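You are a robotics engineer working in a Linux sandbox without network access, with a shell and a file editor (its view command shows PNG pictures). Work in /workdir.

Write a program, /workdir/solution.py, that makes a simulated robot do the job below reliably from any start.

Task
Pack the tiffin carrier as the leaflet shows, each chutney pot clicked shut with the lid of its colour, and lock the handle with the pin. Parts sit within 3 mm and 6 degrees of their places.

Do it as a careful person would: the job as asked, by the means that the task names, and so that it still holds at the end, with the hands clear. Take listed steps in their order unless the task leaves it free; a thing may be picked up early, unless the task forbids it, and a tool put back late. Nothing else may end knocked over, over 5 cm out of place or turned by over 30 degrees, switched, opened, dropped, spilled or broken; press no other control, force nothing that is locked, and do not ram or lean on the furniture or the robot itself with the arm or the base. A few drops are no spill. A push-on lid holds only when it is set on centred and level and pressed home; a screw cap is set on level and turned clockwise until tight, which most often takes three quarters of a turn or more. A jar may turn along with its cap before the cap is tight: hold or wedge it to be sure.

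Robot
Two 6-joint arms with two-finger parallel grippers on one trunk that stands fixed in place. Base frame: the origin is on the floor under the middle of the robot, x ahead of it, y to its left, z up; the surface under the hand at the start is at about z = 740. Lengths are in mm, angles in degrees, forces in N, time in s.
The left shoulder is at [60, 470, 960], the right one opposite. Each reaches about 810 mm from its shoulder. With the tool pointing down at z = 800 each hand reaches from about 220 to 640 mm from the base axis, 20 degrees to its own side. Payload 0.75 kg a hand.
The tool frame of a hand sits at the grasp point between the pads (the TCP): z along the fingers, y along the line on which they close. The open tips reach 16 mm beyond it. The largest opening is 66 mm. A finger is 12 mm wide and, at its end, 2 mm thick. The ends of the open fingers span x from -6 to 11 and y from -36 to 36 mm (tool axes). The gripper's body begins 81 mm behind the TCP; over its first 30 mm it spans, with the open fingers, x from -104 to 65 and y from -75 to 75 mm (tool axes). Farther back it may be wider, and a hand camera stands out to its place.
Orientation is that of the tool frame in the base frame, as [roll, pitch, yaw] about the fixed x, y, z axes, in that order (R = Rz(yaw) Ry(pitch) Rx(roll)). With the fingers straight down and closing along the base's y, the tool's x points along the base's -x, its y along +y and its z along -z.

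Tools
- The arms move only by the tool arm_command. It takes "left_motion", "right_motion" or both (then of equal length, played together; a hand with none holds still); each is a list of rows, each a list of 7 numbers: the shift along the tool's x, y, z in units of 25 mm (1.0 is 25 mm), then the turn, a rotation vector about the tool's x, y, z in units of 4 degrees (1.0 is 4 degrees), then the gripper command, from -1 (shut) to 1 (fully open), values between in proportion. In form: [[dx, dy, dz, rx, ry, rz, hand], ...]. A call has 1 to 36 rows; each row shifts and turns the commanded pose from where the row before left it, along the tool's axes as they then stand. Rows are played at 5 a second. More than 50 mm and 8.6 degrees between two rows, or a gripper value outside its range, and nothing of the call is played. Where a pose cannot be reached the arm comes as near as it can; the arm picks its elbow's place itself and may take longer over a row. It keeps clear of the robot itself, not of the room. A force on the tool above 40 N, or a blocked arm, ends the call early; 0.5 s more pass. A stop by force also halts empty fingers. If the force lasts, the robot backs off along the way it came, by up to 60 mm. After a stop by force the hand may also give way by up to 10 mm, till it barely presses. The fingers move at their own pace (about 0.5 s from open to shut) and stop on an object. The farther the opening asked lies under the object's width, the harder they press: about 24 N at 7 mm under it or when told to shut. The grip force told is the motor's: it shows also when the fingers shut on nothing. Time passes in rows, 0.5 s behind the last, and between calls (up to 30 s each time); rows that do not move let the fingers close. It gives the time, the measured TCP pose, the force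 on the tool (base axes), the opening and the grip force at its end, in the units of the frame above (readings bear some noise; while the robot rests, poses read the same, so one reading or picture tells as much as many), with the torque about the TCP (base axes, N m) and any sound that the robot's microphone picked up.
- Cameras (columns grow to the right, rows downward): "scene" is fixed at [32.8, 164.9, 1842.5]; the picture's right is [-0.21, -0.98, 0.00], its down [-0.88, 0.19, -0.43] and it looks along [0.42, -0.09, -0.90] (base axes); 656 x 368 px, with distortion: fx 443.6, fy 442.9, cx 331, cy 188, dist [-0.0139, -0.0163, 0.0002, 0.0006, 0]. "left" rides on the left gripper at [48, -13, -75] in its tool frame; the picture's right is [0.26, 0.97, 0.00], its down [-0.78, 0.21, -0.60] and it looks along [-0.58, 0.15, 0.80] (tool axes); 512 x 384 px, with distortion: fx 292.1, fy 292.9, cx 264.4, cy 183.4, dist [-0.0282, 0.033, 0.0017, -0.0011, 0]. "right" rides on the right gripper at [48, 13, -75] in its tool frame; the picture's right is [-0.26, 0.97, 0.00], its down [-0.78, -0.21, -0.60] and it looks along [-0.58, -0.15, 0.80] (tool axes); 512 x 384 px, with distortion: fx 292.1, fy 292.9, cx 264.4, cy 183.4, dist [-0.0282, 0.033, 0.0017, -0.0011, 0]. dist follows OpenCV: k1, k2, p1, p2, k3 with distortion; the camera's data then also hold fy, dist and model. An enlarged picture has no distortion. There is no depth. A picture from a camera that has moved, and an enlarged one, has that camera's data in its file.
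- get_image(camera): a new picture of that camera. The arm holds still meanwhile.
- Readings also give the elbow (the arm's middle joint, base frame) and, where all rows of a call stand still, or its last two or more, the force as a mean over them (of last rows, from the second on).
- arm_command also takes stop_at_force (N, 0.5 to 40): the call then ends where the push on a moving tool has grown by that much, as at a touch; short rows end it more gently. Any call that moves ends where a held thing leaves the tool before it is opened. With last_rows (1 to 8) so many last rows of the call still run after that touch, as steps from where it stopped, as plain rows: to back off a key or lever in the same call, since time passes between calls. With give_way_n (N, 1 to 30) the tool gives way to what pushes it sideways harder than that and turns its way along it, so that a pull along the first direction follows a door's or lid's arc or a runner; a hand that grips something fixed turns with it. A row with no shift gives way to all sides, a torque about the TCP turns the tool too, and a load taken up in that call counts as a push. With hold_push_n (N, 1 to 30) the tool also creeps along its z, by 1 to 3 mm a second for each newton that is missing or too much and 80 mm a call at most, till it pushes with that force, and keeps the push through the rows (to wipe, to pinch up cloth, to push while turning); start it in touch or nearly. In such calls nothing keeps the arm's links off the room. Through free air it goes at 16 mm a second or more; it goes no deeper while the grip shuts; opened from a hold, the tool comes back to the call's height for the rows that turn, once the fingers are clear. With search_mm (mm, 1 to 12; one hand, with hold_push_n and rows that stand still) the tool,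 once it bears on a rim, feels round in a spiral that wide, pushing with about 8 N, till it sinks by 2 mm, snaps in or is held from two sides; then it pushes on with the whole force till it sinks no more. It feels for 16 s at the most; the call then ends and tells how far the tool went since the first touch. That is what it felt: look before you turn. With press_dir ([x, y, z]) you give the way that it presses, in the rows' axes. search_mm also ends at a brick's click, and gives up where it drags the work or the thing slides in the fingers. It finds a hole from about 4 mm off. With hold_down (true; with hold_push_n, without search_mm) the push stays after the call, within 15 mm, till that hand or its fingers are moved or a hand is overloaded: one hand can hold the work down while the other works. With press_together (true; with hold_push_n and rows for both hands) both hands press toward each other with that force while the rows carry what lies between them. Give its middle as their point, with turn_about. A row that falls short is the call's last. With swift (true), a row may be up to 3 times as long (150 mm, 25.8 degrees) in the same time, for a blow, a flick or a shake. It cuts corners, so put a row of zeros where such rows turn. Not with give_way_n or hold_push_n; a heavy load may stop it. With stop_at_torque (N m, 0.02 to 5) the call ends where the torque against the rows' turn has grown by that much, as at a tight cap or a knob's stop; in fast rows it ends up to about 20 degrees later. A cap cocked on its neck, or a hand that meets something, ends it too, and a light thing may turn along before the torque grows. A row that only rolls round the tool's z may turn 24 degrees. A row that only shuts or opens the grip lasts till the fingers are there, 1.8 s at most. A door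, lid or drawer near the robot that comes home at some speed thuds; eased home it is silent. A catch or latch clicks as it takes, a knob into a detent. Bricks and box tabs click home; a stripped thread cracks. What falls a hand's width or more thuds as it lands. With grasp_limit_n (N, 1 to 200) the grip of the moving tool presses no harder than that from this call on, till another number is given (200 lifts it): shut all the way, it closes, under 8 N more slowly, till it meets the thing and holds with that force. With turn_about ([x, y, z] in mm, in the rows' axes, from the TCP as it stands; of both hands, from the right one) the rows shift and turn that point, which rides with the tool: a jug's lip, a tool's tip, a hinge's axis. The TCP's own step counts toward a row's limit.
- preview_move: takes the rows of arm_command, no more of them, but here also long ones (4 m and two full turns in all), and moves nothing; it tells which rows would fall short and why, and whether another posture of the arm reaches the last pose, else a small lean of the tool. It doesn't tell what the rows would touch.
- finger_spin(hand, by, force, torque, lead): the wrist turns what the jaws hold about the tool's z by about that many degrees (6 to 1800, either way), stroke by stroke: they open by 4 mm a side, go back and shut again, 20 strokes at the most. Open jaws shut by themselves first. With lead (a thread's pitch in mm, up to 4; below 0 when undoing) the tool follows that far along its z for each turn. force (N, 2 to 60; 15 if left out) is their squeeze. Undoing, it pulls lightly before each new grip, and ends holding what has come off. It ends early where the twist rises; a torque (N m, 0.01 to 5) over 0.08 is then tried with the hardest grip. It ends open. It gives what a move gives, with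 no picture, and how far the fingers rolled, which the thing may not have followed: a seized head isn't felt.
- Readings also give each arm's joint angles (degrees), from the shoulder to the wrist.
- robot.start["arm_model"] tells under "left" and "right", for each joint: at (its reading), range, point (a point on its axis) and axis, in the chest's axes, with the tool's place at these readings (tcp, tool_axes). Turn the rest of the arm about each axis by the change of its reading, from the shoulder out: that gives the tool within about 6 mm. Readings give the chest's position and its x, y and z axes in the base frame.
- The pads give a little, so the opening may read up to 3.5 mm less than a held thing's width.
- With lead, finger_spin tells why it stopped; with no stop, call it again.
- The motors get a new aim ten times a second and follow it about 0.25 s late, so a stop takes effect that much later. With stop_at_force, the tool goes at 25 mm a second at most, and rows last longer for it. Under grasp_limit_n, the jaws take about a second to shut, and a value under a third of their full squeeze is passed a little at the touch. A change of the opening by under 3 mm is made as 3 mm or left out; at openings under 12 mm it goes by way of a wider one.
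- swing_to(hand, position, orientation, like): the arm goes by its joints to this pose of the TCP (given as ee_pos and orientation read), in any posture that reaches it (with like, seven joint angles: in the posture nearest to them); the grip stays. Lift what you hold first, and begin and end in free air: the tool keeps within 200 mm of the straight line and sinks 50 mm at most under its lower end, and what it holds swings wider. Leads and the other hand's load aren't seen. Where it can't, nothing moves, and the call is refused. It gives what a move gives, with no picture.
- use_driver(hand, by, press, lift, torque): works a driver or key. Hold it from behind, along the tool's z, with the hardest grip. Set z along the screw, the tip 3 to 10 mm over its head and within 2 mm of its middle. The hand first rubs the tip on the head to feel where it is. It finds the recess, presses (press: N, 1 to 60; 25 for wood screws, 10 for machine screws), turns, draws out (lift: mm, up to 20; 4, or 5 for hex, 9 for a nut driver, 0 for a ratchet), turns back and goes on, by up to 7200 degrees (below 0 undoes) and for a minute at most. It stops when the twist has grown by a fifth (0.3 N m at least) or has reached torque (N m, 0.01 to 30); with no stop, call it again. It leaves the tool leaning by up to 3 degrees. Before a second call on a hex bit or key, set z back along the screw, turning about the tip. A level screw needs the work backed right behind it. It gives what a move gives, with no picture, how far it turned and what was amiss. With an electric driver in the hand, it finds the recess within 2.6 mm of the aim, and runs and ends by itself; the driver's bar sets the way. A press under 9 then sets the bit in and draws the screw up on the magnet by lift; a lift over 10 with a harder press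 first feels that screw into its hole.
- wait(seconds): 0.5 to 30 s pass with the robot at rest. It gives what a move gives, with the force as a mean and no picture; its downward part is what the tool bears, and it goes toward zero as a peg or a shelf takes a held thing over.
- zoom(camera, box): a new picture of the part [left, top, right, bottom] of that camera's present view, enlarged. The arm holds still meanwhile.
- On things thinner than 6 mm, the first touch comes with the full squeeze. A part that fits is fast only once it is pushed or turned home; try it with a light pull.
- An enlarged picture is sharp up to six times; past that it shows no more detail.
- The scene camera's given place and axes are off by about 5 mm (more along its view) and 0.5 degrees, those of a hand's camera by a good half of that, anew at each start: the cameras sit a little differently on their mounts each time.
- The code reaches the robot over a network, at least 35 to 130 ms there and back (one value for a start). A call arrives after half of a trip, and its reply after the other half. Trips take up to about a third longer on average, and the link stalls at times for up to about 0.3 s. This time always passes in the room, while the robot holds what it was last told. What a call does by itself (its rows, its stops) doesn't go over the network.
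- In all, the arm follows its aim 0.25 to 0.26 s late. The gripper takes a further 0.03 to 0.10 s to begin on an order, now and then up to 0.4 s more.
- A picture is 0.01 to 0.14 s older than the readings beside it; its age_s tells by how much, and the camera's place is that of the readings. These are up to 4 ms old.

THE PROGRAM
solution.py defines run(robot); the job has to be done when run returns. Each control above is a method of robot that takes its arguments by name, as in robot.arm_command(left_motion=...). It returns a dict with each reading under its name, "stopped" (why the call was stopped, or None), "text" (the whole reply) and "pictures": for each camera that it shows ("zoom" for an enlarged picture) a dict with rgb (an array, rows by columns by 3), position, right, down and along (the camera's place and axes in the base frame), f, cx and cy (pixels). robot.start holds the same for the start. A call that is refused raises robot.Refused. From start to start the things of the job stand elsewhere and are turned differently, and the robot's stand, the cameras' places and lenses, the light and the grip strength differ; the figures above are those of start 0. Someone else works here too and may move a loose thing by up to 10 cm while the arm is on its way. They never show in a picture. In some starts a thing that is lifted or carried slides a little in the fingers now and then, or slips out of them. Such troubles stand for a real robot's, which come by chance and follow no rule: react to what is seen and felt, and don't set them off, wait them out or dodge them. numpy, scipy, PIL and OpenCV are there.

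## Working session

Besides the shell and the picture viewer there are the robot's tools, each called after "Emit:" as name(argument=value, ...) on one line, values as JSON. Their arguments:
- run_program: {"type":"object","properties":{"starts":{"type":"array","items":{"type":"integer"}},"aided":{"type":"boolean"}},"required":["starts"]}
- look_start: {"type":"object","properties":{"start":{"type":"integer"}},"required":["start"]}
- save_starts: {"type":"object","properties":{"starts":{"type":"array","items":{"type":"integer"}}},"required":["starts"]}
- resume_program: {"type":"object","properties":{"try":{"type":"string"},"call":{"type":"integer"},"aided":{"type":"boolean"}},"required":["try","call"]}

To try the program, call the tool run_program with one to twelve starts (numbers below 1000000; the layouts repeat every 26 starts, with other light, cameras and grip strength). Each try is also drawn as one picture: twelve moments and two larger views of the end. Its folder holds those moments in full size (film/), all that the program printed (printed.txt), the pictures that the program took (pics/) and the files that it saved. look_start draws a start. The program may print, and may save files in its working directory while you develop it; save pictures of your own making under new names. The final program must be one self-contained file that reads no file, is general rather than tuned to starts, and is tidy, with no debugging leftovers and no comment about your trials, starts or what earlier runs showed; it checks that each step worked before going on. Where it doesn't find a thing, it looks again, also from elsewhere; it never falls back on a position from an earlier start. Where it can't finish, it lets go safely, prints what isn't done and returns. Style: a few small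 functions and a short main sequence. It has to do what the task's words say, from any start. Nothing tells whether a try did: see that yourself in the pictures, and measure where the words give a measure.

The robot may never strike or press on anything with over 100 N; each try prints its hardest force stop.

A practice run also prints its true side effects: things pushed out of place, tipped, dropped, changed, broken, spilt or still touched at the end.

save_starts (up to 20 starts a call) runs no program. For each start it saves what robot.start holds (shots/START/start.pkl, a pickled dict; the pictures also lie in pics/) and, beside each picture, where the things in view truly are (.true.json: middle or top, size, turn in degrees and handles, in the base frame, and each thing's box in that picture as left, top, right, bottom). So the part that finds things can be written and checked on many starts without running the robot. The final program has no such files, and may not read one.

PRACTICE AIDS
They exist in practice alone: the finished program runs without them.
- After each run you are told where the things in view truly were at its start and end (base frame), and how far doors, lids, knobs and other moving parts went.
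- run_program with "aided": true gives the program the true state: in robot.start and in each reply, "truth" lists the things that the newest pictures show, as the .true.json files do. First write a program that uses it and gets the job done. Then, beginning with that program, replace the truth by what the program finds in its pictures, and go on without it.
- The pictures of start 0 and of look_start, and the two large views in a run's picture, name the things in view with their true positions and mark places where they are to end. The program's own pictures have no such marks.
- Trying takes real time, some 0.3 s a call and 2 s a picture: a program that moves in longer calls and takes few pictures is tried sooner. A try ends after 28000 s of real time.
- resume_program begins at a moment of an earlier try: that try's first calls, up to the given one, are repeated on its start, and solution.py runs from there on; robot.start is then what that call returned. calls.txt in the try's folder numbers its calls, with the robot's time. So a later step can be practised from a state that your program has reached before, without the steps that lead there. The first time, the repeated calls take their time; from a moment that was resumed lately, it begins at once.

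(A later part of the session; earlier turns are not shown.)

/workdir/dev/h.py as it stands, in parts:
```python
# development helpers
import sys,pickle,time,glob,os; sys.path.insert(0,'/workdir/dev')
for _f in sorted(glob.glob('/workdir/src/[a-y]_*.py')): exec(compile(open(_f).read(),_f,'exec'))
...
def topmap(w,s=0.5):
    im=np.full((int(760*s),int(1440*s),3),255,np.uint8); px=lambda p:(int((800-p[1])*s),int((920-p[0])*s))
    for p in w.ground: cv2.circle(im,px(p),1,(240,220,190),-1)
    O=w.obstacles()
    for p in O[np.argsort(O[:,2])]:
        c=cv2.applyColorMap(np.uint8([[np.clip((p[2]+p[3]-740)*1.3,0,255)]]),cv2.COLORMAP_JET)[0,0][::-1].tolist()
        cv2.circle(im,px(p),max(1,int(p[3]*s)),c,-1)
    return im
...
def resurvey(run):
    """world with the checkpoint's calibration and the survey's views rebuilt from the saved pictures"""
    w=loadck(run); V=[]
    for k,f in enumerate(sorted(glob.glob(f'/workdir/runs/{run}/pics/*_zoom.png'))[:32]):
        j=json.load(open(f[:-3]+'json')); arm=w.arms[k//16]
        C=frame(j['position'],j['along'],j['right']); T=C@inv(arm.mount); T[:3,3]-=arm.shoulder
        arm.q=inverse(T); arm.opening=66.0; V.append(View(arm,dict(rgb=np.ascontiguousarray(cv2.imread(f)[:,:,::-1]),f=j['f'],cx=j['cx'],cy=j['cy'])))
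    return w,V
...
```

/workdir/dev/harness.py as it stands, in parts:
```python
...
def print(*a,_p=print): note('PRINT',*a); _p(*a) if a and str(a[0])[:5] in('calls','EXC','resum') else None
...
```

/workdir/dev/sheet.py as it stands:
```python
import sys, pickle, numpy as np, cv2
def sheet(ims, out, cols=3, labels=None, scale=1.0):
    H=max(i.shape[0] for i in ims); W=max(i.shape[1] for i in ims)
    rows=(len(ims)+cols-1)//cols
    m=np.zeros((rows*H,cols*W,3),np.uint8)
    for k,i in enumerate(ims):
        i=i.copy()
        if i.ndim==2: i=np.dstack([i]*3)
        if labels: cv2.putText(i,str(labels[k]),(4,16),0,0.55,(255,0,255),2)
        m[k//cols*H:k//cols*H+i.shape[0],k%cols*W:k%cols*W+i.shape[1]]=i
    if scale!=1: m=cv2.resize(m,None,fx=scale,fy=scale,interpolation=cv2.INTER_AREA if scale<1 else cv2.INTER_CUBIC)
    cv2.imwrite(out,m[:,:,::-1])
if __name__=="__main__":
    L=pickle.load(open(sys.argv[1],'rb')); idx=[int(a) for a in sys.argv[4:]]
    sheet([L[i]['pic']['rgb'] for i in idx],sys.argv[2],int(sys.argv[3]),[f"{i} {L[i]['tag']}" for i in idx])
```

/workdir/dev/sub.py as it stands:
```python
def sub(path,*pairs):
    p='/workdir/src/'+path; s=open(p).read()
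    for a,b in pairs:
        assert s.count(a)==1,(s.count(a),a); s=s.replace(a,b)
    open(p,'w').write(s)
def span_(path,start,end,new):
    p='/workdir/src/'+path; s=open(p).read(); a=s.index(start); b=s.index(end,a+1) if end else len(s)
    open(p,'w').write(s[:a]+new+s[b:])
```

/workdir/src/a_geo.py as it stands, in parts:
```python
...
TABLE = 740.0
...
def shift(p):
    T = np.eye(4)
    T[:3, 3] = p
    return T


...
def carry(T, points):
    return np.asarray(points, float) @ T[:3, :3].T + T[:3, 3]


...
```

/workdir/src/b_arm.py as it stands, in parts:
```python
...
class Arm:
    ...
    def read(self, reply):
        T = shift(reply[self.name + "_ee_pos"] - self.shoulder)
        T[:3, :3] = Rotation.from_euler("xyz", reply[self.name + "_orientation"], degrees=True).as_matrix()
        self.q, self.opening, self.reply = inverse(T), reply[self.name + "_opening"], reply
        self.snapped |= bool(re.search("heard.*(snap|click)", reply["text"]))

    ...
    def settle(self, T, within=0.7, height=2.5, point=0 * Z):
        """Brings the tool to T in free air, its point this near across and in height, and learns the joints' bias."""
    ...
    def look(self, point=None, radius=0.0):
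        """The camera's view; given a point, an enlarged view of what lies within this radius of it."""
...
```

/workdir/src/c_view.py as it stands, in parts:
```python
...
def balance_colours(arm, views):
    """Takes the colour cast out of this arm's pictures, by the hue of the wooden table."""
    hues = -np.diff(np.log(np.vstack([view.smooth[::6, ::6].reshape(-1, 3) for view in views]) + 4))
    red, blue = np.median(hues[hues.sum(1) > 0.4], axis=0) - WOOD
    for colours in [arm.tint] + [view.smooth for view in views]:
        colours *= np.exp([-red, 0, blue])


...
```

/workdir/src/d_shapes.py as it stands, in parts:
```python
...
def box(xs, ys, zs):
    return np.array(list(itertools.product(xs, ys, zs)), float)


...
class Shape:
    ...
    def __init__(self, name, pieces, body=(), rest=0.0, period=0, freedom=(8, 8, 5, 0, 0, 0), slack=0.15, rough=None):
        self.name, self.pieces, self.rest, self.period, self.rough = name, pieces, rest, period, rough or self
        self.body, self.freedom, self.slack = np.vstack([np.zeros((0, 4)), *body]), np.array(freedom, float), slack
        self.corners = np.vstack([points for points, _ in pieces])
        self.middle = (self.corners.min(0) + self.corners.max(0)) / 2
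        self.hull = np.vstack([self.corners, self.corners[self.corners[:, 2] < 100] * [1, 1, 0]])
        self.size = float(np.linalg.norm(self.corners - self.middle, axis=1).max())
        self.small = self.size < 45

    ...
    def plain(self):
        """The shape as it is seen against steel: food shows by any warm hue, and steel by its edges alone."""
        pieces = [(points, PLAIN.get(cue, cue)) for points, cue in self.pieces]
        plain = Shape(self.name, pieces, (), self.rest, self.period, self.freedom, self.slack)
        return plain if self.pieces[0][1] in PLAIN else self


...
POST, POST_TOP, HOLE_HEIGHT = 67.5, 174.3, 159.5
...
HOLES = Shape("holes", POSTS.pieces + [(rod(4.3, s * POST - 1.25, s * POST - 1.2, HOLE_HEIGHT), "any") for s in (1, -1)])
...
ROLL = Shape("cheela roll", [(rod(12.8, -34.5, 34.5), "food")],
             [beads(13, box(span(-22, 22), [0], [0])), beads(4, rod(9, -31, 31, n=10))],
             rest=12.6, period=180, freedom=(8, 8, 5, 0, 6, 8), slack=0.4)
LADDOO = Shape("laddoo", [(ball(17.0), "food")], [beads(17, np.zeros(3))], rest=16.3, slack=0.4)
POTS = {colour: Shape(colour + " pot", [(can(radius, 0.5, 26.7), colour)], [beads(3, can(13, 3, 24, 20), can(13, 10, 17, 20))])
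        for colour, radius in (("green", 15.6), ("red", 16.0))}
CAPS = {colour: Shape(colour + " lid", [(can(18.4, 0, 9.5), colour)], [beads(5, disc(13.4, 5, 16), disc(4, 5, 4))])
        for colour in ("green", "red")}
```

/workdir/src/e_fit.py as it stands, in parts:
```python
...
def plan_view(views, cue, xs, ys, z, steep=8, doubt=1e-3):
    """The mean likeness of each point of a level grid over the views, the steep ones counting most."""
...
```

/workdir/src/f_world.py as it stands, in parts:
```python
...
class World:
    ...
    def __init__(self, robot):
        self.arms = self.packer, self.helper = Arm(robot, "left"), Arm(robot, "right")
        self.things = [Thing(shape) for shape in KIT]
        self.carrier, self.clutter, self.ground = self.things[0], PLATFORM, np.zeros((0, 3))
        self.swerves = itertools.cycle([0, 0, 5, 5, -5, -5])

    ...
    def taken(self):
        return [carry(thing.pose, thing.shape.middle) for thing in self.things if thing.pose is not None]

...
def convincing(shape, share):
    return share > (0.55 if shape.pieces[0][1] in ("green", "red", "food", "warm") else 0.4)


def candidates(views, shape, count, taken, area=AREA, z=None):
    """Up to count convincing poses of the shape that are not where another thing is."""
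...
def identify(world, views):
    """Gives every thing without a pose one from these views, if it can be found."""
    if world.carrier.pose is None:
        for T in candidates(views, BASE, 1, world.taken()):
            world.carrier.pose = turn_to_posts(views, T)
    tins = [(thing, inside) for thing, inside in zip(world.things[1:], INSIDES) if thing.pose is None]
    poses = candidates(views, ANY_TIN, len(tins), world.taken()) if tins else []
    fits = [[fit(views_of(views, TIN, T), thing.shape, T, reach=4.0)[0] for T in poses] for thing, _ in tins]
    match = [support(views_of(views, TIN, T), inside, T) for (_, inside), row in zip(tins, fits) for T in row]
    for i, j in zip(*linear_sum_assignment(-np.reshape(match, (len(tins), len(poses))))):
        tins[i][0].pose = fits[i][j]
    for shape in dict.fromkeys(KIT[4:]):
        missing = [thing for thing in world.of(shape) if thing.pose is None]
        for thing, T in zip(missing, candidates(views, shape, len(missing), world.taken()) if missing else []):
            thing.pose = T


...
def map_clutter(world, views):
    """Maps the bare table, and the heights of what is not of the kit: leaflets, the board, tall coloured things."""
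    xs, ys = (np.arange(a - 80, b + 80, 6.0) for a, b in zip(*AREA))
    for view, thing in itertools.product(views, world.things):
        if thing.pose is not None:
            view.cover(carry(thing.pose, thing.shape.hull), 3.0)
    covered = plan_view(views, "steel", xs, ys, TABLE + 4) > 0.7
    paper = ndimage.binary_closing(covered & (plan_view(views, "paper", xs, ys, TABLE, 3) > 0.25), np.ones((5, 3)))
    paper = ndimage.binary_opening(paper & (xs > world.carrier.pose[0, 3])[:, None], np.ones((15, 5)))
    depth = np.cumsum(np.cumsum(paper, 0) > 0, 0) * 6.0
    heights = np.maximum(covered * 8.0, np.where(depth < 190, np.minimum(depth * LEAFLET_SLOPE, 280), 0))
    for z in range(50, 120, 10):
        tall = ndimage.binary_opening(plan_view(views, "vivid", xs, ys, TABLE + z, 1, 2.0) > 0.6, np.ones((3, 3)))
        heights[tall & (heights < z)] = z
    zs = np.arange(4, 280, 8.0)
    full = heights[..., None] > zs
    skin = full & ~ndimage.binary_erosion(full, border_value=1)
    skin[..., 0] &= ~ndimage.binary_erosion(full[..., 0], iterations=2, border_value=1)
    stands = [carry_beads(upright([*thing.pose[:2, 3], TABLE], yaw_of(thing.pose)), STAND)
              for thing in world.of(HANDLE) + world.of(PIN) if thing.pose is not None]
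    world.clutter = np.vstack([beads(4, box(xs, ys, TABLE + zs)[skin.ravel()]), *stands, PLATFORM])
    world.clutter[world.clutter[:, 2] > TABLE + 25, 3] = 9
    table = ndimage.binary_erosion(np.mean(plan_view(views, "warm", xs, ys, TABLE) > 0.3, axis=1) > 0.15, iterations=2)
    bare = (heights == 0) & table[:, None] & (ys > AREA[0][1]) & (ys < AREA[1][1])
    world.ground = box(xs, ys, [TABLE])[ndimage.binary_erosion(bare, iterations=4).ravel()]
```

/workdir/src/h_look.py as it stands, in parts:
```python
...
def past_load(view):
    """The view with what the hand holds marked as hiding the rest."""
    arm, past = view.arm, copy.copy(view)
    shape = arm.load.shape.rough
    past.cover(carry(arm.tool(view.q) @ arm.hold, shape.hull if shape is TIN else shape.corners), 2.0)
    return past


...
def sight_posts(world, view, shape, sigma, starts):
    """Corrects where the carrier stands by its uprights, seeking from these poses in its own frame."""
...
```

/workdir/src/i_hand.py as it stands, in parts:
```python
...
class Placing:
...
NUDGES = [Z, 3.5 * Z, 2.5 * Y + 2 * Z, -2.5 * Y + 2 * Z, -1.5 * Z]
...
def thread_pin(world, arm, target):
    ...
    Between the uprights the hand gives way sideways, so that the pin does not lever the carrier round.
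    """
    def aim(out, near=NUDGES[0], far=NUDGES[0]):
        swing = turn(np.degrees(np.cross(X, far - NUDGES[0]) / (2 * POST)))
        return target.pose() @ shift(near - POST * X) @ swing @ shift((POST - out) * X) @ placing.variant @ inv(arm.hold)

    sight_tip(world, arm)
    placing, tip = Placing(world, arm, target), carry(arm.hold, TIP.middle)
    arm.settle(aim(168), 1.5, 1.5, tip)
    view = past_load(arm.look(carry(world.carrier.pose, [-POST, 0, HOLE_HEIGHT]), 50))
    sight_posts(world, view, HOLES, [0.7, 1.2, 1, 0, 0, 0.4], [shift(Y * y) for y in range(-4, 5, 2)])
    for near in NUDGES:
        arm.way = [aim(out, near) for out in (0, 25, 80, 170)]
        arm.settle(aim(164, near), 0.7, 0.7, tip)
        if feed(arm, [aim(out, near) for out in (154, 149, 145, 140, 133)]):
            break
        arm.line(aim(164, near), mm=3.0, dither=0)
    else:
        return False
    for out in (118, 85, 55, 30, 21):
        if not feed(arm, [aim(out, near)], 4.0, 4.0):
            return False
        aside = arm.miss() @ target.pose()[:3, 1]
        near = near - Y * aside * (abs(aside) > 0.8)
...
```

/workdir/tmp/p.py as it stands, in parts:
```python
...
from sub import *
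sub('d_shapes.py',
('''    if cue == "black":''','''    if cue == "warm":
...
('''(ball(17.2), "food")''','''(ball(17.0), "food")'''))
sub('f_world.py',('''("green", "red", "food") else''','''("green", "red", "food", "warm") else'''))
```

```bash
cd /workdir; cat > tmp/ed.py <<'E'
import sys; sys.path.insert(0,'/workdir/dev')
from sub import *
sub('i_hand.py',('''    arm.settle(aim(168), 1.5, 1.5, tip)
    view = past_load(arm.look(carry(world.carrier.pose, [-POST, 0, HOLE_HEIGHT]), 50))
    sight_posts(world, view, HOLES, [0.7, 1.2, 1, 0, 0, 0.4], [shift(Y * y) for y in range(-4, 5, 2)])
    for near in NUDGES:
''','''    for near in NUDGES:
        arm.settle(aim(168, 0 * Z), 1.5, 1.5, tip)
        view = past_load(arm.look(carry(world.carrier.pose, [-POST, 0, HOLE_HEIGHT]), 50))
        sight_posts(world, view, HOLES, [0.7, 1.2, 1, 0, 0, 0.4], [shift(Y * y) for y in range(-4, 5, 2)])
'''),('def aim(out, near=NUDGES[0], far=NUDGES[0]):','def aim(out, near, far=NUDGES[0]):'))
sub('f_world.py',('''        self.swerves = itertools.cycle([0, 0, 5, 5, -5, -5])''','''        self.swerves, self.lookalikes = itertools.cycle([0, 0, 5, 5, -5, -5]), {}'''),
('''        for thing, T in zip(missing, candidates(views, shape, len(missing), world.taken()) if missing else []):
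''','''        taken = world.taken() + world.lookalikes.get(shape.cue, [])
        for thing, T in zip(missing, candidates(views, shape, len(missing), taken) if missing else []):
'''),
('''    world.ground = box(xs, ys, [TABLE])[ndimage.binary_erosion(bare, iterations=4).ravel()]
''','''    world.ground = box(xs, ys, [TABLE])[ndimage.binary_erosion(bare, iterations=4).ravel()]
    for cue in {"green", "red", "food"} - {thing.shape.cue for thing in world.things if thing.pose is None}:
        blots = ndimage.binary_opening(plan_view(views, cue, xs, ys, TABLE + 10) > 0.5, np.ones((2, 2)))
        points = box(xs, ys, [TABLE + 10])[blots.ravel()]
        world.lookalikes[cue] = list(points[cKDTree(world.taken()).query(points)[0] > 50])
'''),
('''"""Maps the bare table, and the heights of what is not of the kit: leaflets, the board, tall coloured things."""''',
 '''"""Maps the bare table and what is not of the kit: how high it is, and where it has the colour of a part."""'''))
sub('d_shapes.py',('''        self.small = self.size < 45''','''        self.small, self.cue = self.size < 45, pieces[0][1]'''))
import glob
for f in glob.glob('/workdir/src/*.py'):
    s=open(f).read(); t=s.replace('shape.pieces[0][1]','shape.cue').replace('self.pieces[0][1] in','self.cue in')
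    if t!=s: open(f,'w').write(t)
E
python3 tmp/ed.py; grep -n "\.cue" src/*.py | cut -c1-170; cat > dev/t98.py <<'E'
exec(open('/workdir/dev/h.py').read())
ims=[]
for st in (134,130,137,139):
    w,V=resurvey(f'032_start{st}')
    for a in w.arms: balance_colours(a,[v for v in V if v.arm is a])
    V2=[copy.copy(v) for v in V]
    map_clutter(w,V); im=topmap(w); s=0.5
    for cue,c in (('green',(0,160,0)),('red',(255,0,0)),('food',(255,160,0))):
        for p in w.lookalikes.get(cue,[]): cv2.circle(im,(int((800-p[1])*s),int((920-p[0])*s)),2,c,-1)
    ims.append(im)
    print(st,{k:len(v) for k,v in w.lookalikes.items()})
    for sh in (CAPS['green'],POTS['green'],CAPS['red'],LADDOO,ROLL):
        print('  ',sh.name,[T[:2,3] for T in candidates(V2,sh,3,w.taken())],[T[:2,3] for T in candidates(V2,sh,3,w.taken()+w.lookalikes[sh.cue])])
sheet(ims,'/workdir/tmp/a.png',2)
E
python3 dev/t98.py
```

```text
src/d_shapes.py:80:        self.small, self.cue = self.size < 45, pieces[0][1]
src/d_shapes.py:90:        return plain if self.cue in PLAIN else self
src/e_fit.py:86:        marks = edge_marks(view, shape, T, min(2.0, 2 * near), shape.cue == "any")
src/e_fit.py:127:    cue, half = shape.cue, int((np.linalg.norm(shape.corners[:, :2], axis=1).max() + 8) / step)
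src/e_fit.py:142:    image = plan_view(views, shape.cue, xs, ys, z + shape.pieces[0][0][:, 2].mean())
src/f_world.py:68:    return share > (0.55 if shape.cue in ("green", "red", "food", "warm") else 0.4)
src/f_world.py:104:        taken = world.taken() + world.lookalikes.get(shape.cue, [])
src/f_world.py:166:    for cue in {"green", "red", "food"} - {thing.shape.cue for thing in world.things if thing.pose is None}:
134 {'food': 8, 'red': 36, 'green': 178}
   green lid [] []
   green pot [] []
   red lid [] []
   laddoo [array([ 635.36, -362.05])] [array([ 635.36, -362.05])]
   cheela roll [] []
130 {'food': 18, 'red': 24, 'green': 121}
   green lid [] []
   green pot [] []
   red lid [] []
   laddoo [] []
   cheela roll [] []
137 {'food': 14, 'red': 29, 'green': 111}
   green lid [] []
   green pot [] []
   red lid [] []
   laddoo [] []
   cheela roll [] []
139 {'food': 18, 'red': 41, 'green': 117}
   green lid [] []
   green pot [] []
   red lid [] []
   laddoo [array([560.21, -52.53])] [array([560.21, -52.53])]
   cheela roll [] []
```

View /workdir/tmp/a.png

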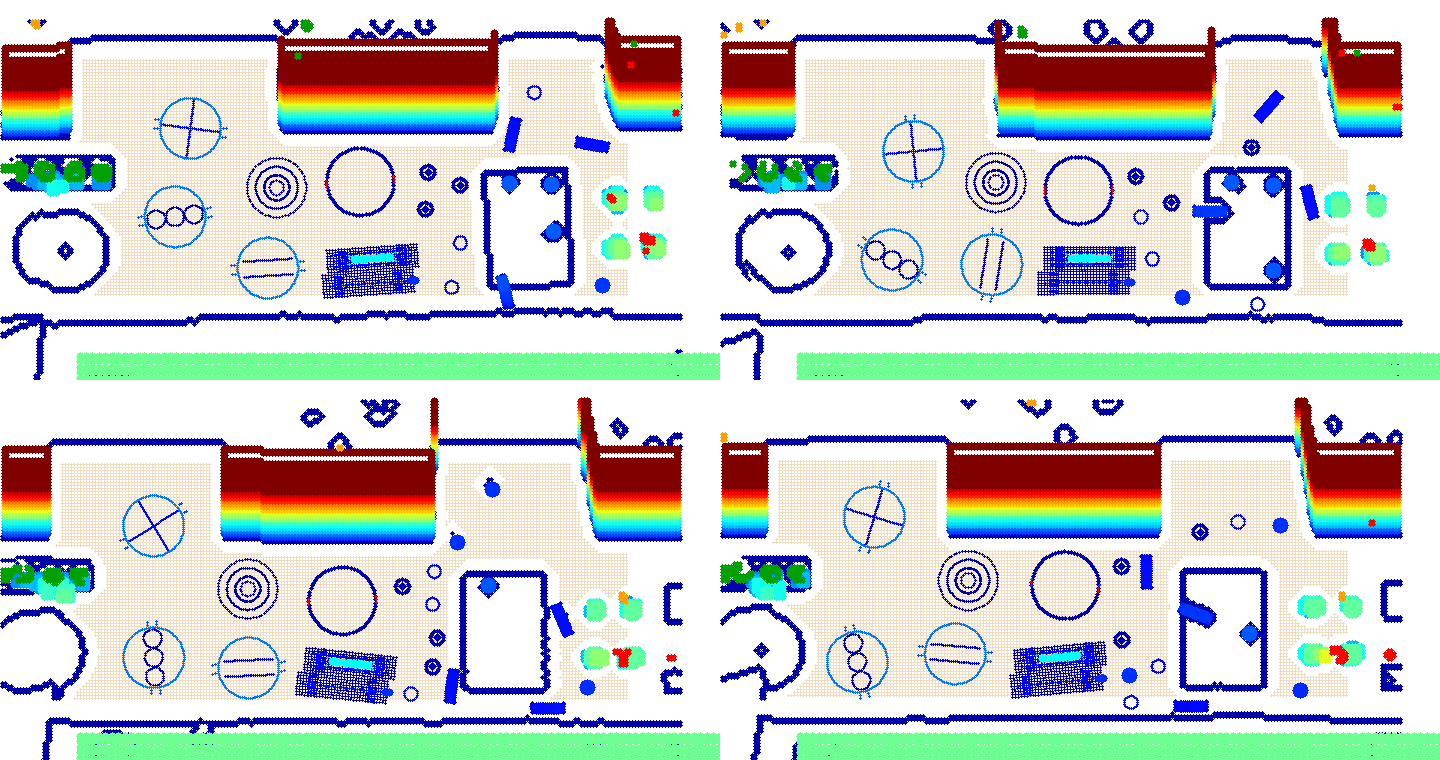

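```bash
cd /workdir; (timeout 400 python3 dev/mock.py 4 0 > tmp/m1.txt 2>&1 &  timeout 400 python3 dev/mock.py 10 0.03 1 > tmp/m2.txt 2>&1; wait); tail -n 5 tmp/m1.txt; tail -n 12 tmp/m2.txt
```

```text
The carrier is packed and its handle is locked.
933 calls 2523.3 s 90.64073371887207
the left arm stopped: slip
the red pot is not to be seen in its place
the left arm stopped: slip
the left arm stopped: slip
the pin is not where it was
the pin is not where it was
The carrier is packed and its handle is locked.
947 calls 2371.4 s 115.6931824684143
```

```bash
cd /workdir; cat src/[a-y]_*.py > solution.py; python3 -m py_compile solution.py; cp solution.py bak/final_a.py; mkdir -p bak/v14; cp src/*.py bak/v14/; wc solution.py; free -m | head -2
```

```text
 1878 12763 94704 solution.py
               total        used        free      shared  buff/cache   available
Mem:            3984         381        3337          13         534        3603
```

Emit:
run_program(starts=[13,14,15,16,17,18,19,20,21,22])

```text
start 13: the program ran to its end; ended at 3881 s after 1197 calls; force stops 0; side effects: none; picture: runs/034_start13/film.png
truly, at the start (base frame, mm): tiffin carrier middle [545.0, 167.0, 827.0], turned -94.0 degrees; ribbed tin middle [388.0, 351.0, 764.0], turned -92.0 degrees; three well tin middle [457.0, 563.0, 764.0], turned 92.0 degrees; quartered tin middle [642.0, 547.0, 764.0], turned -110.0 degrees; cheela roll middle [561.0, -246.0, 761.0], turned 111.0 degrees; cheela roll middle [577.0, -34.0, 753.0], turned -58.0 degrees; cheela roll middle [363.0, -128.0, 761.0], turned 164.0 degrees; laddoo middle [365.0, -243.0, 764.0], turned -91.0 degrees; laddoo middle [440.0, -244.0, 764.0], turned -91.0 degrees; laddoo middle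 [673.0, -85.0, 756.0], turned -174.0 degrees; laddoo middle [543.0, -162.0, 764.0], turned -91.0 degrees; green chutney pot middle [477.0, -24.0, 753.0], turned -1.0 degrees; red chutney pot middle [362.0, 29.0, 753.0], turned 145.0 degrees; green chutney pot middle [400.0, -33.0, 753.0], turned -94.0 degrees; tiffin lid middle [545.0, 338.0, 749.0], turned -81.0 degrees; carrying handle middle [410.0, 159.0, 786.0], turned -90.0 degrees
truly, at the end (base frame, mm): tiffin carrier middle [545.0, 167.0, 827.0], turned -92.0 degrees; ribbed tin middle [544.0, 168.0, 770.0], turned -92.0 degrees; three well tin middle [544.0, 167.0, 812.0], turned -92.0 degrees; quartered tin middle [545.0, 167.0, 854.0], turned -93.0 degrees; cheela roll middle [544.0, 168.0, 763.0], turned 89.0 degrees; red chutney pot middle [544.0, 167.0, 805.0], turned 137.0 degrees; green chutney pot middle [542.0, 128.0, 805.0], turned -125.0 degrees; tiffin lid middle [544.0, 167.0, 881.0], turned -94.0 degrees; carrying handle middle [545.0, 168.0, 917.0], turned -92.0 degrees; tiffin pin middle [544.0, 156.0, 898.0], turned 178.0 degrees; red pot lid middle [544.0, 167.0, 817.0], turned -89.0 degrees; green pot lid middle [546.0, 206.0, 817.0], turned 180.0 degrees; bow handle middle [418.0, -615.0, 804.0], turned -90.0 degrees; holed deck middle [372.0, -615.0, 762.0], turned -90.0 degrees; purple kulfi mould middle [420.0, -415.0, 782.0], turned -90.0 degrees; deck rest middle [390.0, -615.0, 752.0], turned -90.0 degrees
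the left arm stopped: stopped in row 4 (left hand): the held thing left the tool; the commanded pose is now the measured one
something is in the way at the green lid
The carrier is packed and its handle is locked.

start 14: the program ran to its end; ended at 4508 s after 1684 calls; force stops 0; side effects: none; picture: runs/034_start14/film.png
truly, at the start (base frame, mm): tiffin carrier middle [485.0, 39.0, 827.0], turned -91.0 degrees; ribbed tin middle [344.0, 248.0, 764.0], turned 177.0 degrees; three well tin middle [370.0, 425.0, 764.0], turned -1.0 degrees; quartered tin middle [594.0, 386.0, 764.0], turned -144.0 degrees; cheela roll middle [544.0, -68.0, 753.0], turned -9.0 degrees; cheela roll middle [636.0, -218.0, 753.0], turned -5.0 degrees; cheela roll middle [395.0, -293.0, 761.0], turned -169.0 degrees; laddoo middle [363.0, -166.0, 756.0], turned 39.0 degrees; laddoo middle [410.0, -360.0, 764.0], turned -90.0 degrees; laddoo middle [404.0, -430.0, 756.0], turned 8.0 degrees; laddoo middle [540.0, -476.0, 756.0], turned 30.0 degrees; green chutney pot middle [629.0, -269.0, 753.0], turned -80.0 degrees; red chutney pot middle [372.0, -73.0, 753.0], turned 5.0 degrees; green chutney pot middle [432.0, -92.0, 753.0], turned -102.0 degrees; tiffin lid middle [512.0, 210.0, 749.0], turned -88.0 degrees; carrying handle middle [344.0, 40.0, 786.0], turned -92.0 degrees
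truly, at the end (base frame, mm): tiffin carrier middle [477.0, 45.0, 827.0], turned -93.0 degrees; ribbed tin middle [477.0, 46.0, 770.0], turned -93.0 degrees; three well tin middle [477.0, 46.0, 812.0], turned -93.0 degrees; quartered tin middle [477.0, 46.0, 854.0], turned -93.0 degrees; laddoo middle [501.0, 20.0, 850.0], turned 46.0 degrees; red chutney pot middle [476.0, 46.0, 805.0], turned -8.0 degrees; green chutney pot middle [474.0, 8.0, 805.0], turned -154.0 degrees; tiffin lid middle [477.0, 46.0, 881.0], turned -21.0 degrees; carrying handle middle [477.0, 46.0, 917.0], turned -93.0 degrees; tiffin pin middle [477.0, 37.0, 898.0], turned 177.0 degrees; red pot lid middle [476.0, 46.0, 817.0], turned -128.0 degrees; purple kulfi mould middle [370.0, -565.0, 782.0], turned -90.0 degrees; green kulfi mould middle [370.0, -490.0, 782.0], turned -90.0 degrees; steamer plate middle [378.0, 613.0, 751.0], turned -90.0 degrees; bow handle middle [368.0, -765.0, 804.0], turned -90.0 degrees; orange kulfi mould middle [465.0, -565.0, 782.0], turned -90.0 degrees
the cheela roll is not where it was
the pin is not in the hand
the pin is not in sight
the pin is not in sight
the pin is not in sight
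the pin is not in sight
the pin is not in sight
the pin is not in sight
the pin is not in sight
Stopped: the pin could not be packed. Not packed: pin

start 15: the program ran to its end; ended at 3853 s after 1447 calls; force stops 0; side effects: none; picture: runs/034_start15/film.png
truly, at the start (base frame, mm): tiffin carrier middle [540.0, 218.0, 827.0], turned -84.0 degrees; ribbed tin middle [424.0, 420.0, 764.0], turned -90.0 degrees; three well tin middle [400.0, 586.0, 764.0], turned -173.0 degrees; quartered tin middle [595.0, 598.0, 764.0], turned -22.0 degrees; cheela roll middle [577.0, 59.0, 753.0], turned -81.0 degrees; cheela roll middle [348.0, -246.0, 753.0], turned 138.0 degrees; cheela roll middle [611.0, -32.0, 753.0], turned 76.0 degrees; laddoo middle [385.0, -160.0, 764.0], turned -90.0 degrees; laddoo middle [460.0, -160.0, 764.0], turned -90.0 degrees; laddoo middle [660.0, -181.0, 756.0], turned 168.0 degrees; laddoo middle [675.0, -84.0, 756.0], turned -173.0 degrees; green chutney pot middle [446.0, 28.0, 753.0], turned -67.0 degrees; red chutney pot middle [450.0, 98.0, 753.0], turned -86.0 degrees; green chutney pot middle [376.0, 20.0, 753.0], turned -86.0 degrees; tiffin lid middle [568.0, 395.0, 749.0], turned -90.0 degrees; carrying handle middle [394.0, 213.0, 786.0], turned -96.0 degrees
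truly, at the end (base frame, mm): tiffin carrier middle [540.0, 218.0, 827.0], turned -84.0 degrees; ribbed tin middle [539.0, 218.0, 770.0], turned -83.0 degrees; three well tin middle [539.0, 218.0, 812.0], turned 96.0 degrees; quartered tin middle [540.0, 218.0, 854.0], turned -84.0 degrees; cheela roll middle [508.0, 215.0, 763.0], turned -83.0 degrees; tiffin lid middle [540.0, 217.0, 881.0], turned -23.0 degrees; carrying handle middle [540.0, 218.0, 917.0], turned -84.0 degrees; tiffin pin middle [342.0, 218.0, 763.0], turned -3.0 degrees; green pot lid middle [534.0, 257.0, 817.0], turned -60.0 degrees; bow handle middle [418.0, -565.0, 804.0], turned -90.0 degrees; holed deck middle [372.0, -565.0, 762.0], turned -90.0 degrees; deck rest middle [390.0, -565.0, 752.0], turned -90.0 degrees; purple kulfi mould middle [420.0, -365.0, 782.0], turned -90.0 degrees; green kulfi mould middle [420.0, -290.0, 782.0], turned -90.0 degrees; orange kulfi mould middle [515.0, -365.0, 782.0], turned -90.0 degrees; kulfi rack base middle [525.0, -565.0, 753.0], turned -90.0 degrees
the laddoo is not in the hand
the pin's tip is not to be seen
the pin's tip is not to be seen
the pin's tip is not to be seen
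the pin's tip is not to be seen
the pin's tip is not to be seen
the pin's tip is not to be seen
the pin's tip is not to be seen
the pin's tip is not to be seen
Stopped: the pin could not be packed. Not packed: pin

start 16: the program ran to its end; ended at 4852 s after 1748 calls; force stops 0; side effects: none; picture: runs/034_start16/film.png
truly, at the start (base frame, mm): tiffin carrier middle [503.0, 233.0, 827.0], turned -85.0 degrees; ribbed tin middle [362.0, 415.0, 764.0], turned -96.0 degrees; three well tin middle [412.0, 593.0, 764.0], turned -95.0 degrees; quartered tin middle [621.0, 620.0, 764.0], turned -162.0 degrees; cheela roll middle [313.0, -116.0, 761.0], turned 160.0 degrees; cheela roll middle [416.0, -53.0, 761.0], turned -72.0 degrees; cheela roll middle [528.0, 93.0, 753.0], turned -89.0 degrees; laddoo middle [327.0, -176.0, 764.0], turned -87.0 degrees; laddoo middle [342.0, 86.0, 756.0], turned -83.0 degrees; laddoo middle [496.0, -167.0, 764.0], turned -87.0 degrees; laddoo middle [499.0, -82.0, 764.0], turned -87.0 degrees; green chutney pot middle [695.0, -109.0, 753.0], turned -11.0 degrees; red chutney pot middle [419.0, 24.0, 753.0], turned -160.0 degrees; green chutney pot middle [342.0, 27.0, 753.0], turned -115.0 degrees; tiffin lid middle [518.0, 402.0, 749.0], turned -90.0 degrees; carrying handle middle [337.0, 213.0, 786.0], turned -90.0 degrees
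truly, at the end (base frame, mm): tiffin carrier middle [505.0, 230.0, 827.0], turned -83.0 degrees; ribbed tin middle [505.0, 231.0, 770.0], turned 97.0 degrees; three well tin middle [504.0, 230.0, 812.0], turned 97.0 degrees; quartered tin middle [505.0, 230.0, 854.0], turned 98.0 degrees; tiffin lid middle [506.0, 231.0, 881.0], turned -112.0 degrees; carrying handle middle [505.0, 231.0, 917.0], turned -82.0 degrees; tiffin pin middle [477.0, 211.0, 884.0], turned -160.0 degrees; bow handle middle [368.0, -565.0, 804.0], turned -90.0 degrees; holed deck middle [322.0, -565.0, 762.0], turned -90.0 degrees; deck rest middle [340.0, -565.0, 752.0], turned -90.0 degrees; purple kulfi mould middle [370.0, -365.0, 782.0], turned -90.0 degrees; kulfi rack base middle [475.0, -565.0, 753.0], turned -90.0 degrees; green kulfi mould middle [370.0, -290.0, 782.0], turned -90.0 degrees; orange kulfi mould middle [465.0, -365.0, 782.0], turned -90.0 degrees; pink kulfi mould middle [465.0, -290.0, 782.0], turned -90.0 degrees; steamer plate middle [378.0, 813.0, 751.0], turned -90.0 degrees
the ribbed tin is not where it was
the three-well tin sits badly in the hand
the left arm stopped: stopped in row 20 (left hand): the held thing left the tool; the commanded pose is now the measured one
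the quartered tin does not go down into its place
the quartered tin cannot be set down as it is held
something is in the way at the laddoo
the pin cannot be set down as it is held
the pin is not in the hand
the pin is not in sight
the pin is not in sight
the pin is not in sight
the pin is not in sight
the pin is not in sight
the pin is not in sight
Stopped: the pin could not be packed. Not packed: pin

start 17: the program ran to its end; ended at 3690 s after 1145 calls; force stops 0; side effects: none; picture: runs/034_start17/film.png
truly, at the start (base frame, mm): tiffin carrier middle [475.0, 69.0, 827.0], turned -88.0 degrees; ribbed tin middle [349.0, 255.0, 764.0], turned -91.0 degrees; three well tin middle [411.0, 432.0, 764.0], turned 16.0 degrees; quartered tin middle [635.0, 430.0, 764.0], turned -120.0 degrees; cheela roll middle [659.0, -183.0, 753.0], turned -143.0 degrees; cheela roll middle [464.0, -252.0, 761.0], turned 24.0 degrees; cheela roll middle [333.0, -211.0, 761.0], turned 72.0 degrees; laddoo middle [300.0, -419.0, 756.0], turned -128.0 degrees; laddoo middle [582.0, -330.0, 756.0], turned -94.0 degrees; laddoo middle [502.0, -317.0, 764.0], turned -94.0 degrees; laddoo middle [632.0, -264.0, 756.0], turned 61.0 degrees; green chutney pot middle [556.0, -43.0, 753.0], turned 35.0 degrees; red chutney pot middle [410.0, -113.0, 753.0], turned -104.0 degrees; green chutney pot middle [431.0, -44.0, 753.0], turned -143.0 degrees; tiffin lid middle [507.0, 246.0, 749.0], turned -92.0 degrees; carrying handle middle [360.0, 59.0, 786.0], turned -90.0 degrees
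truly, at the end (base frame, mm): tiffin carrier middle [475.0, 69.0, 827.0], turned -88.0 degrees; ribbed tin middle [474.0, 70.0, 770.0], turned -88.0 degrees; three well tin middle [475.0, 70.0, 812.0], turned -87.0 degrees; quartered tin middle [474.0, 71.0, 854.0], turned -88.0 degrees; cheela roll middle [506.0, 70.0, 763.0], turned 92.0 degrees; green chutney pot middle [473.0, 108.0, 805.0], turned -46.0 degrees; red chutney pot middle [475.0, 69.0, 805.0], turned -38.0 degrees; green chutney pot middle [477.0, 31.0, 805.0], turned 143.0 degrees; tiffin lid middle [475.0, 70.0, 881.0], turned 30.0 degrees; carrying handle middle [475.0, 70.0, 917.0], turned -88.0 degrees; tiffin pin middle [475.0, 61.0, 898.0], turned -178.0 degrees; green pot lid middle [477.0, 31.0, 818.0], turned -57.0 degrees; purple kulfi mould middle [370.0, -515.0, 782.0], turned -90.0 degrees; green kulfi mould middle [370.0, -440.0, 782.0], turned -90.0 degrees; bow handle middle [368.0, -715.0, 804.0], turned -90.0 degrees; orange kulfi mould middle [465.0, -515.0, 782.0], turned -90.0 degrees
something is in the way at the cheela roll
the three-well tin is not where it was
The carrier is packed and its handle is locked.

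start 18: the program ran to its end; ended at 4859 s after 1795 calls; force stops 0; side effects: none; picture: runs/034_start18/film.png
truly, at the start (base frame, mm): tiffin carrier middle [495.0, 191.0, 827.0], turned -84.0 degrees; ribbed tin middle [360.0, 360.0, 764.0], turned -90.0 degrees; three well tin middle [384.0, 569.0, 764.0], turned 92.0 degrees; quartered tin middle [653.0, 526.0, 764.0], turned -91.0 degrees; cheela roll middle [306.0, -164.0, 761.0], turned -94.0 degrees; cheela roll middle [561.0, 47.0, 753.0], turned -90.0 degrees; cheela roll middle [676.0, -102.0, 753.0], turned 61.0 degrees; laddoo middle [337.0, -232.0, 764.0], turned -87.0 degrees; laddoo middle [412.0, -228.0, 764.0], turned -87.0 degrees; laddoo middle [507.0, -224.0, 764.0], turned -87.0 degrees; laddoo middle [667.0, -203.0, 756.0], turned 90.0 degrees; green chutney pot middle [445.0, -4.0, 753.0], turned -25.0 degrees; red chutney pot middle [330.0, -37.0, 753.0], turned -52.0 degrees; green chutney pot middle [323.0, 27.0, 753.0], turned -52.0 degrees; tiffin lid middle [522.0, 351.0, 749.0], turned -89.0 degrees; carrying handle middle [342.0, 159.0, 786.0], turned -92.0 degrees
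truly, at the end (base frame, mm): tiffin carrier middle [495.0, 191.0, 827.0], turned -85.0 degrees; ribbed tin middle [495.0, 192.0, 770.0], turned -85.0 degrees; three well tin middle [495.0, 192.0, 812.0], turned -84.0 degrees; quartered tin middle [494.0, 193.0, 854.0], turned -85.0 degrees; cheela roll middle [462.0, 190.0, 763.0], turned 94.0 degrees; laddoo middle [466.0, 215.0, 850.0], turned -121.0 degrees; green chutney pot middle [491.0, 230.0, 805.0], turned 142.0 degrees; red chutney pot middle [494.0, 192.0, 805.0], turned -38.0 degrees; green chutney pot middle [498.0, 154.0, 805.0], turned -89.0 degrees; tiffin lid middle [494.0, 192.0, 881.0], turned -124.0 degrees; carrying handle middle [494.0, 191.0, 917.0], turned -85.0 degrees; tiffin pin middle [541.0, 183.0, 884.0], turned 1.0 degrees; red pot lid middle [494.0, 192.0, 817.0], turned -11.0 degrees; bow handle middle [368.0, -615.0, 804.0], turned -90.0 degrees; holed deck middle [322.0, -615.0, 762.0], turned -90.0 degrees; purple kulfi mould middle [370.0, -415.0, 782.0], turned -90.0 degrees
the cheela roll is not where it was
the green pot sits badly in the hand
the left arm stopped: stopped in row 5 (left hand): the held thing left the tool; the commanded pose is now the measured one
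the right arm stopped: stopped in row 5 (right hand): the held thing left the tool; the commanded pose is now the measured one
the pin is not to be seen in its place
the pin is not in sight
no grip reaches the pin
the pin is not in sight
the pin is not in sight
no grip reaches the pin
the pin is not in sight
the pin is not in sight
Stopped: the pin could not be packed. Not packed: pin

start 19: the program ran to its end; ended at 3821 s after 1155 calls; force stops 0; side effects: none; picture: runs/034_start19/film.png
truly, at the start (base frame, mm): tiffin carrier middle [496.0, 140.0, 827.0], turned -88.0 degrees; ribbed tin middle [369.0, 311.0, 764.0], turned -87.0 degrees; three well tin middle [382.0, 484.0, 764.0], turned -88.0 degrees; quartered tin middle [544.0, 493.0, 764.0], turned -101.0 degrees; cheela roll middle [371.0, -58.0, 753.0], turned -93.0 degrees; cheela roll middle [426.0, -142.0, 761.0], turned -76.0 degrees; cheela roll middle [469.0, -300.0, 761.0], turned 111.0 degrees; laddoo middle [307.0, -275.0, 764.0], turned -89.0 degrees; laddoo middle [382.0, -274.0, 764.0], turned -89.0 degrees; laddoo middle [546.0, -401.0, 756.0], turned 168.0 degrees; laddoo middle [483.0, -188.0, 764.0], turned -89.0 degrees; green chutney pot middle [307.0, -81.0, 753.0], turned 87.0 degrees; red chutney pot middle [449.0, 8.0, 753.0], turned 179.0 degrees; green chutney pot middle [437.0, -58.0, 753.0], turned -117.0 degrees; tiffin lid middle [520.0, 303.0, 749.0], turned -90.0 degrees; carrying handle middle [356.0, 102.0, 786.0], turned -88.0 degrees
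truly, at the end (base frame, mm): tiffin carrier middle [493.0, 139.0, 827.0], turned -90.0 degrees; ribbed tin middle [493.0, 140.0, 770.0], turned -90.0 degrees; three well tin middle [493.0, 140.0, 812.0], turned 91.0 degrees; quartered tin middle [493.0, 139.0, 854.0], turned 90.0 degrees; cheela roll middle [460.0, 140.0, 763.0], turned 90.0 degrees; cheela roll middle [523.0, 142.0, 763.0], turned -90.0 degrees; red chutney pot middle [493.0, 140.0, 805.0], turned -162.0 degrees; green chutney pot middle [493.0, 102.0, 805.0], turned -145.0 degrees; tiffin lid middle [493.0, 140.0, 881.0], turned -69.0 degrees; carrying handle middle [493.0, 140.0, 917.0], turned -90.0 degrees; tiffin pin middle [494.0, 131.0, 898.0], turned -180.0 degrees; green pot lid middle [493.0, 102.0, 817.0], turned -26.0 degrees; bow handle middle [368.0, -665.0, 804.0], turned -90.0 degrees; purple kulfi mould middle [370.0, -465.0, 782.0], turned -90.0 degrees; holed deck middle [322.0, -665.0, 762.0], turned -90.0 degrees; green kulfi mould middle [370.0, -390.0, 782.0], turned -90.0 degrees
the green pot is not where it was
The carrier is packed and its handle is locked.

start 20: the program ran to its end; ended at 3352 s after 1032 calls; force stops 0; side effects: none; picture: runs/034_start20/film.png
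truly, at the start (base frame, mm): tiffin carrier middle [502.0, 133.0, 827.0], turned -88.0 degrees; ribbed tin middle [349.0, 337.0, 764.0], turned -77.0 degrees; three well tin middle [358.0, 535.0, 764.0], turned -175.0 degrees; quartered tin middle [649.0, 482.0, 764.0], turned -125.0 degrees; cheela roll middle [282.0, -96.0, 753.0], turned -158.0 degrees; cheela roll middle [311.0, -269.0, 761.0], turned 3.0 degrees; cheela roll middle [399.0, -344.0, 753.0], turned 180.0 degrees; laddoo middle [305.0, -55.0, 756.0], turned -34.0 degrees; laddoo middle [667.0, -185.0, 756.0], turned 158.0 degrees; laddoo middle [505.0, -260.0, 764.0], turned -90.0 degrees; laddoo middle [512.0, -176.0, 764.0], turned -90.0 degrees; green chutney pot middle [608.0, -204.0, 753.0], turned 90.0 degrees; red chutney pot middle [504.0, 15.0, 753.0], turned 16.0 degrees; green chutney pot middle [426.0, -72.0, 753.0], turned -98.0 degrees; tiffin lid middle [518.0, 302.0, 749.0], turned -90.0 degrees; carrying handle middle [360.0, 109.0, 786.0], turned -90.0 degrees
truly, at the end (base frame, mm): tiffin carrier middle [502.0, 133.0, 827.0], turned -88.0 degrees; ribbed tin middle [502.0, 134.0, 770.0], turned -88.0 degrees; three well tin middle [502.0, 135.0, 812.0], turned 92.0 degrees; quartered tin middle [501.0, 134.0, 854.0], turned -88.0 degrees; green chutney pot middle [503.0, 97.0, 805.0], turned -123.0 degrees; tiffin lid middle [501.0, 133.0, 881.0], turned -120.0 degrees; carrying handle middle [501.0, 133.0, 917.0], turned -88.0 degrees; tiffin pin middle [502.0, 123.0, 898.0], turned -178.0 degrees; red pot lid middle [501.0, 135.0, 817.0], turned 168.0 degrees; green pot lid middle [500.0, 174.0, 817.0], turned 174.0 degrees; bow handle middle [368.0, -665.0, 804.0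], turned -90.0 degrees; purple kulfi mould middle [370.0, -465.0, 782.0], turned -90.0 degrees; green kulfi mould middle [370.0, -390.0, 782.0], turned -90.0 degrees; holed deck middle [322.0, -665.0, 762.0], turned -90.0 degrees; deck rest middle [340.0, -665.0, 752.0], turned -90.0 degrees; orange kulfi mould middle [465.0, -465.0, 782.0], turned -90.0 degrees
the left arm stopped: stopped in row 16 (left hand): the held thing left the tool; the commanded pose is now the measured one
The carrier is packed and its handle is locked.

start 21: the program ran to its end; ended at 3193 s after 1033 calls; force stops 0; side effects: none; picture: runs/034_start21/film.png
truly, at the start (base frame, mm): tiffin carrier middle [480.0, 193.0, 827.0], turned -92.0 degrees; ribbed tin middle [360.0, 360.0, 764.0], turned -90.0 degrees; three well tin middle [361.0, 571.0, 764.0], turned -18.0 degrees; quartered tin middle [600.0, 550.0, 764.0], turned -78.0 degrees; cheela roll middle [478.0, -29.0, 753.0], turned -46.0 degrees; cheela roll middle [371.0, -132.0, 761.0], turned 145.0 degrees; cheela roll middle [478.0, 61.0, 753.0], turned 25.0 degrees; laddoo middle [335.0, -210.0, 764.0], turned -90.0 degrees; laddoo middle [410.0, -210.0, 764.0], turned -90.0 degrees; laddoo middle [460.0, -281.0, 756.0], turned -87.0 degrees; laddoo middle [512.0, -126.0, 764.0], turned -90.0 degrees; green chutney pot middle [407.0, -16.0, 753.0], turned -69.0 degrees; red chutney pot middle [407.0, 44.0, 753.0], turned -83.0 degrees; green chutney pot middle [345.0, -2.0, 753.0], turned -57.0 degrees; tiffin lid middle [520.0, 354.0, 749.0], turned -85.0 degrees; carrying handle middle [343.0, 158.0, 786.0], turned -87.0 degrees
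truly, at the end (base frame, mm): tiffin carrier middle [479.0, 193.0, 827.0], turned -92.0 degrees; ribbed tin middle [479.0, 194.0, 770.0], turned -92.0 degrees; three well tin middle [479.0, 195.0, 812.0], turned -92.0 degrees; quartered tin middle [479.0, 196.0, 854.0], turned -92.0 degrees; cheela roll middle [448.0, 195.0, 763.0], turned -92.0 degrees; red chutney pot middle [478.0, 195.0, 805.0], turned -150.0 degrees; tiffin lid middle [480.0, 195.0, 881.0], turned -107.0 degrees; carrying handle middle [478.0, 194.0, 917.0], turned -92.0 degrees; tiffin pin middle [479.0, 183.0, 898.0], turned 179.0 degrees; bow handle middle [368.0, -615.0, 804.0], turned -90.0 degrees; holed deck middle [322.0, -615.0, 762.0], turned -90.0 degrees; purple kulfi mould middle [370.0, -415.0, 782.0], turned -90.0 degrees; deck rest middle [340.0, -615.0, 752.0], turned -90.0 degrees; green kulfi mould middle [370.0, -340.0, 782.0], turned -90.0 degrees; orange kulfi mould middle [465.0, -415.0, 782.0], turned -90.0 degrees; kulfi rack base middle [475.0, -615.0, 753.0], turned -90.0 degrees
the cheela roll is not where it was
The carrier is packed and its handle is locked.

start 22: the program ran to its end; ended at 2989 s after 1038 calls; force stops 0; side effects: none; picture: runs/034_start22/film.png
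truly, at the start (base frame, mm): tiffin carrier middle [551.0, 236.0, 827.0], turned -99.0 degrees; ribbed tin middle [385.0, 413.0, 764.0], turned -87.0 degrees; three well tin middle [413.0, 606.0, 764.0], turned -85.0 degrees; quartered tin middle [576.0, 574.0, 764.0], turned -102.0 degrees; cheela roll middle [394.0, -228.0, 753.0], turned -158.0 degrees; cheela roll middle [387.0, -50.0, 761.0], turned 83.0 degrees; cheela roll middle [651.0, -232.0, 753.0], turned -159.0 degrees; laddoo middle [334.0, 20.0, 756.0], turned -75.0 degrees; laddoo middle [462.0, -166.0, 764.0], turned -90.0 degrees; laddoo middle [557.0, -166.0, 764.0], turned -90.0 degrees; laddoo middle [658.0, -40.0, 756.0], turned 137.0 degrees; green chutney pot middle [463.0, 49.0, 753.0], turned -79.0 degrees; red chutney pot middle [474.0, 120.0, 753.0], turned -96.0 degrees; green chutney pot middle [405.0, 64.0, 753.0], turned 143.0 degrees; tiffin lid middle [550.0, 406.0, 749.0], turned -93.0 degrees; carrying handle middle [396.0, 195.0, 786.0], turned -90.0 degrees
truly, at the end (base frame, mm): tiffin carrier middle [550.0, 236.0, 827.0], turned -99.0 degrees; ribbed tin middle [550.0, 236.0, 770.0], turned -99.0 degrees; three well tin middle [549.0, 237.0, 812.0], turned 81.0 degrees; quartered tin middle [550.0, 237.0, 854.0], turned -99.0 degrees; cheela roll middle [519.0, 242.0, 763.0], turned -99.0 degrees; laddoo middle [571.0, 209.0, 850.0], turned 39.0 degrees; laddoo middle [521.0, 216.0, 850.0], turned 19.0 degrees; laddoo middle [579.0, 257.0, 850.0], turned 170.0 degrees; laddoo middle [658.0, -40.0, 756.0], turned 137.0 degrees; green chutney pot middle [556.0, 276.0, 805.0], turned 49.0 degrees; red chutney pot middle [549.0, 237.0, 805.0], turned -94.0 degrees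; green chutney pot middle [543.0, 200.0, 805.0], turned 92.0 degrees; tiffin lid middle [550.0, 406.0, 749.0], turned -93.0 degrees; carrying handle middle [396.0, 195.0, 786.0], turned -90.0 degrees; tiffin pin middle [346.0, 196.0, 763.0], turned 0.0 degrees; green pot lid middle [556.0, 276.0, 817.0], turned 23.0 degrees
the cheela roll is not where it was
the carrier is not where it was
the carrier is not where it was
the carrier is not where it was
no grip reaches the laddoo
no grip reaches the laddoo
no grip reaches the laddoo
no grip reaches the laddoo
no grip reaches the laddoo
no grip reaches the laddoo
no grip reaches the laddoo
no grip reaches the laddoo
Stopped: the laddoo could not be packed. Not packed: tiffin lid, handle, pin, laddoo
```

```bash
cd /workdir; cat dev/pz.py; for s in 14 15 16 18 22; do echo == $s; wc -l runs/034_start$s/calls.txt; ls runs/034_start$s/pics | wc -l; done; head -5 runs/034_start14/calls.txt; ls runs/034_start14/pics | head -8; cat runs/034_start14/pics/$(ls runs/034_start14/pics | grep json | sed -n 10p)
```

```text
# usage: pz.py cols run:from:to ...   zoom pictures by call number
import sys,cv2,glob; sys.path.insert(0,'/workdir/dev')
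from sheet import sheet
ims=[];lab=[]
for a in sys.argv[2:]:
    r,lo,hi=a.split(':')
    fs=sorted(glob.glob(f'/workdir/runs/{r}/pics/*_zoom.png'),key=lambda f:int(f.split('/')[-1].split('_')[0]))
    zs=[int(l.split()[0]) for l in open(f'/workdir/runs/{r}/calls.txt') if 'zoom' in l]
    for f,z in zip(fs,zs[len(zs)-len(fs):]):
        if int(lo)<=z<=int(hi): ims.append(cv2.resize(cv2.imread(f)[:,:,::-1],(400,300))); lab.append(f'{r[-3:]} {z}')
sheet(ims,'/workdir/tmp/a.png',int(sys.argv[1]),lab)
== 14
1684 runs/034_start14/calls.txt
994
== 15
1447 runs/034_start15/calls.txt
832
== 16
1748 runs/034_start16/calls.txt
984
== 18
1795 runs/034_start18/calls.txt
1042
== 22
1038 runs/034_start22/calls.txt
486
1 1.3 s swing_to
2 2.1 s swing_to
3 5.9 s arm_command
4 8.9 s arm_command
5 9.0 s zoom
000_left.json
000_left.png
000_right.json
000_right.png
000_scene.json
000_scene.png
006_zoom.json
006_zoom.png
{"position": [317.3, 124.4, 1191.3], "right": [-0.1805, -0.8945, 0.4088], "down": [-0.9812, 0.1349, -0.1382], "along": [0.0685, -0.4261, -0.9021], "f": 291.2, "cx": 263.3, "cy": 183.9, "age_s": 0.122}
```

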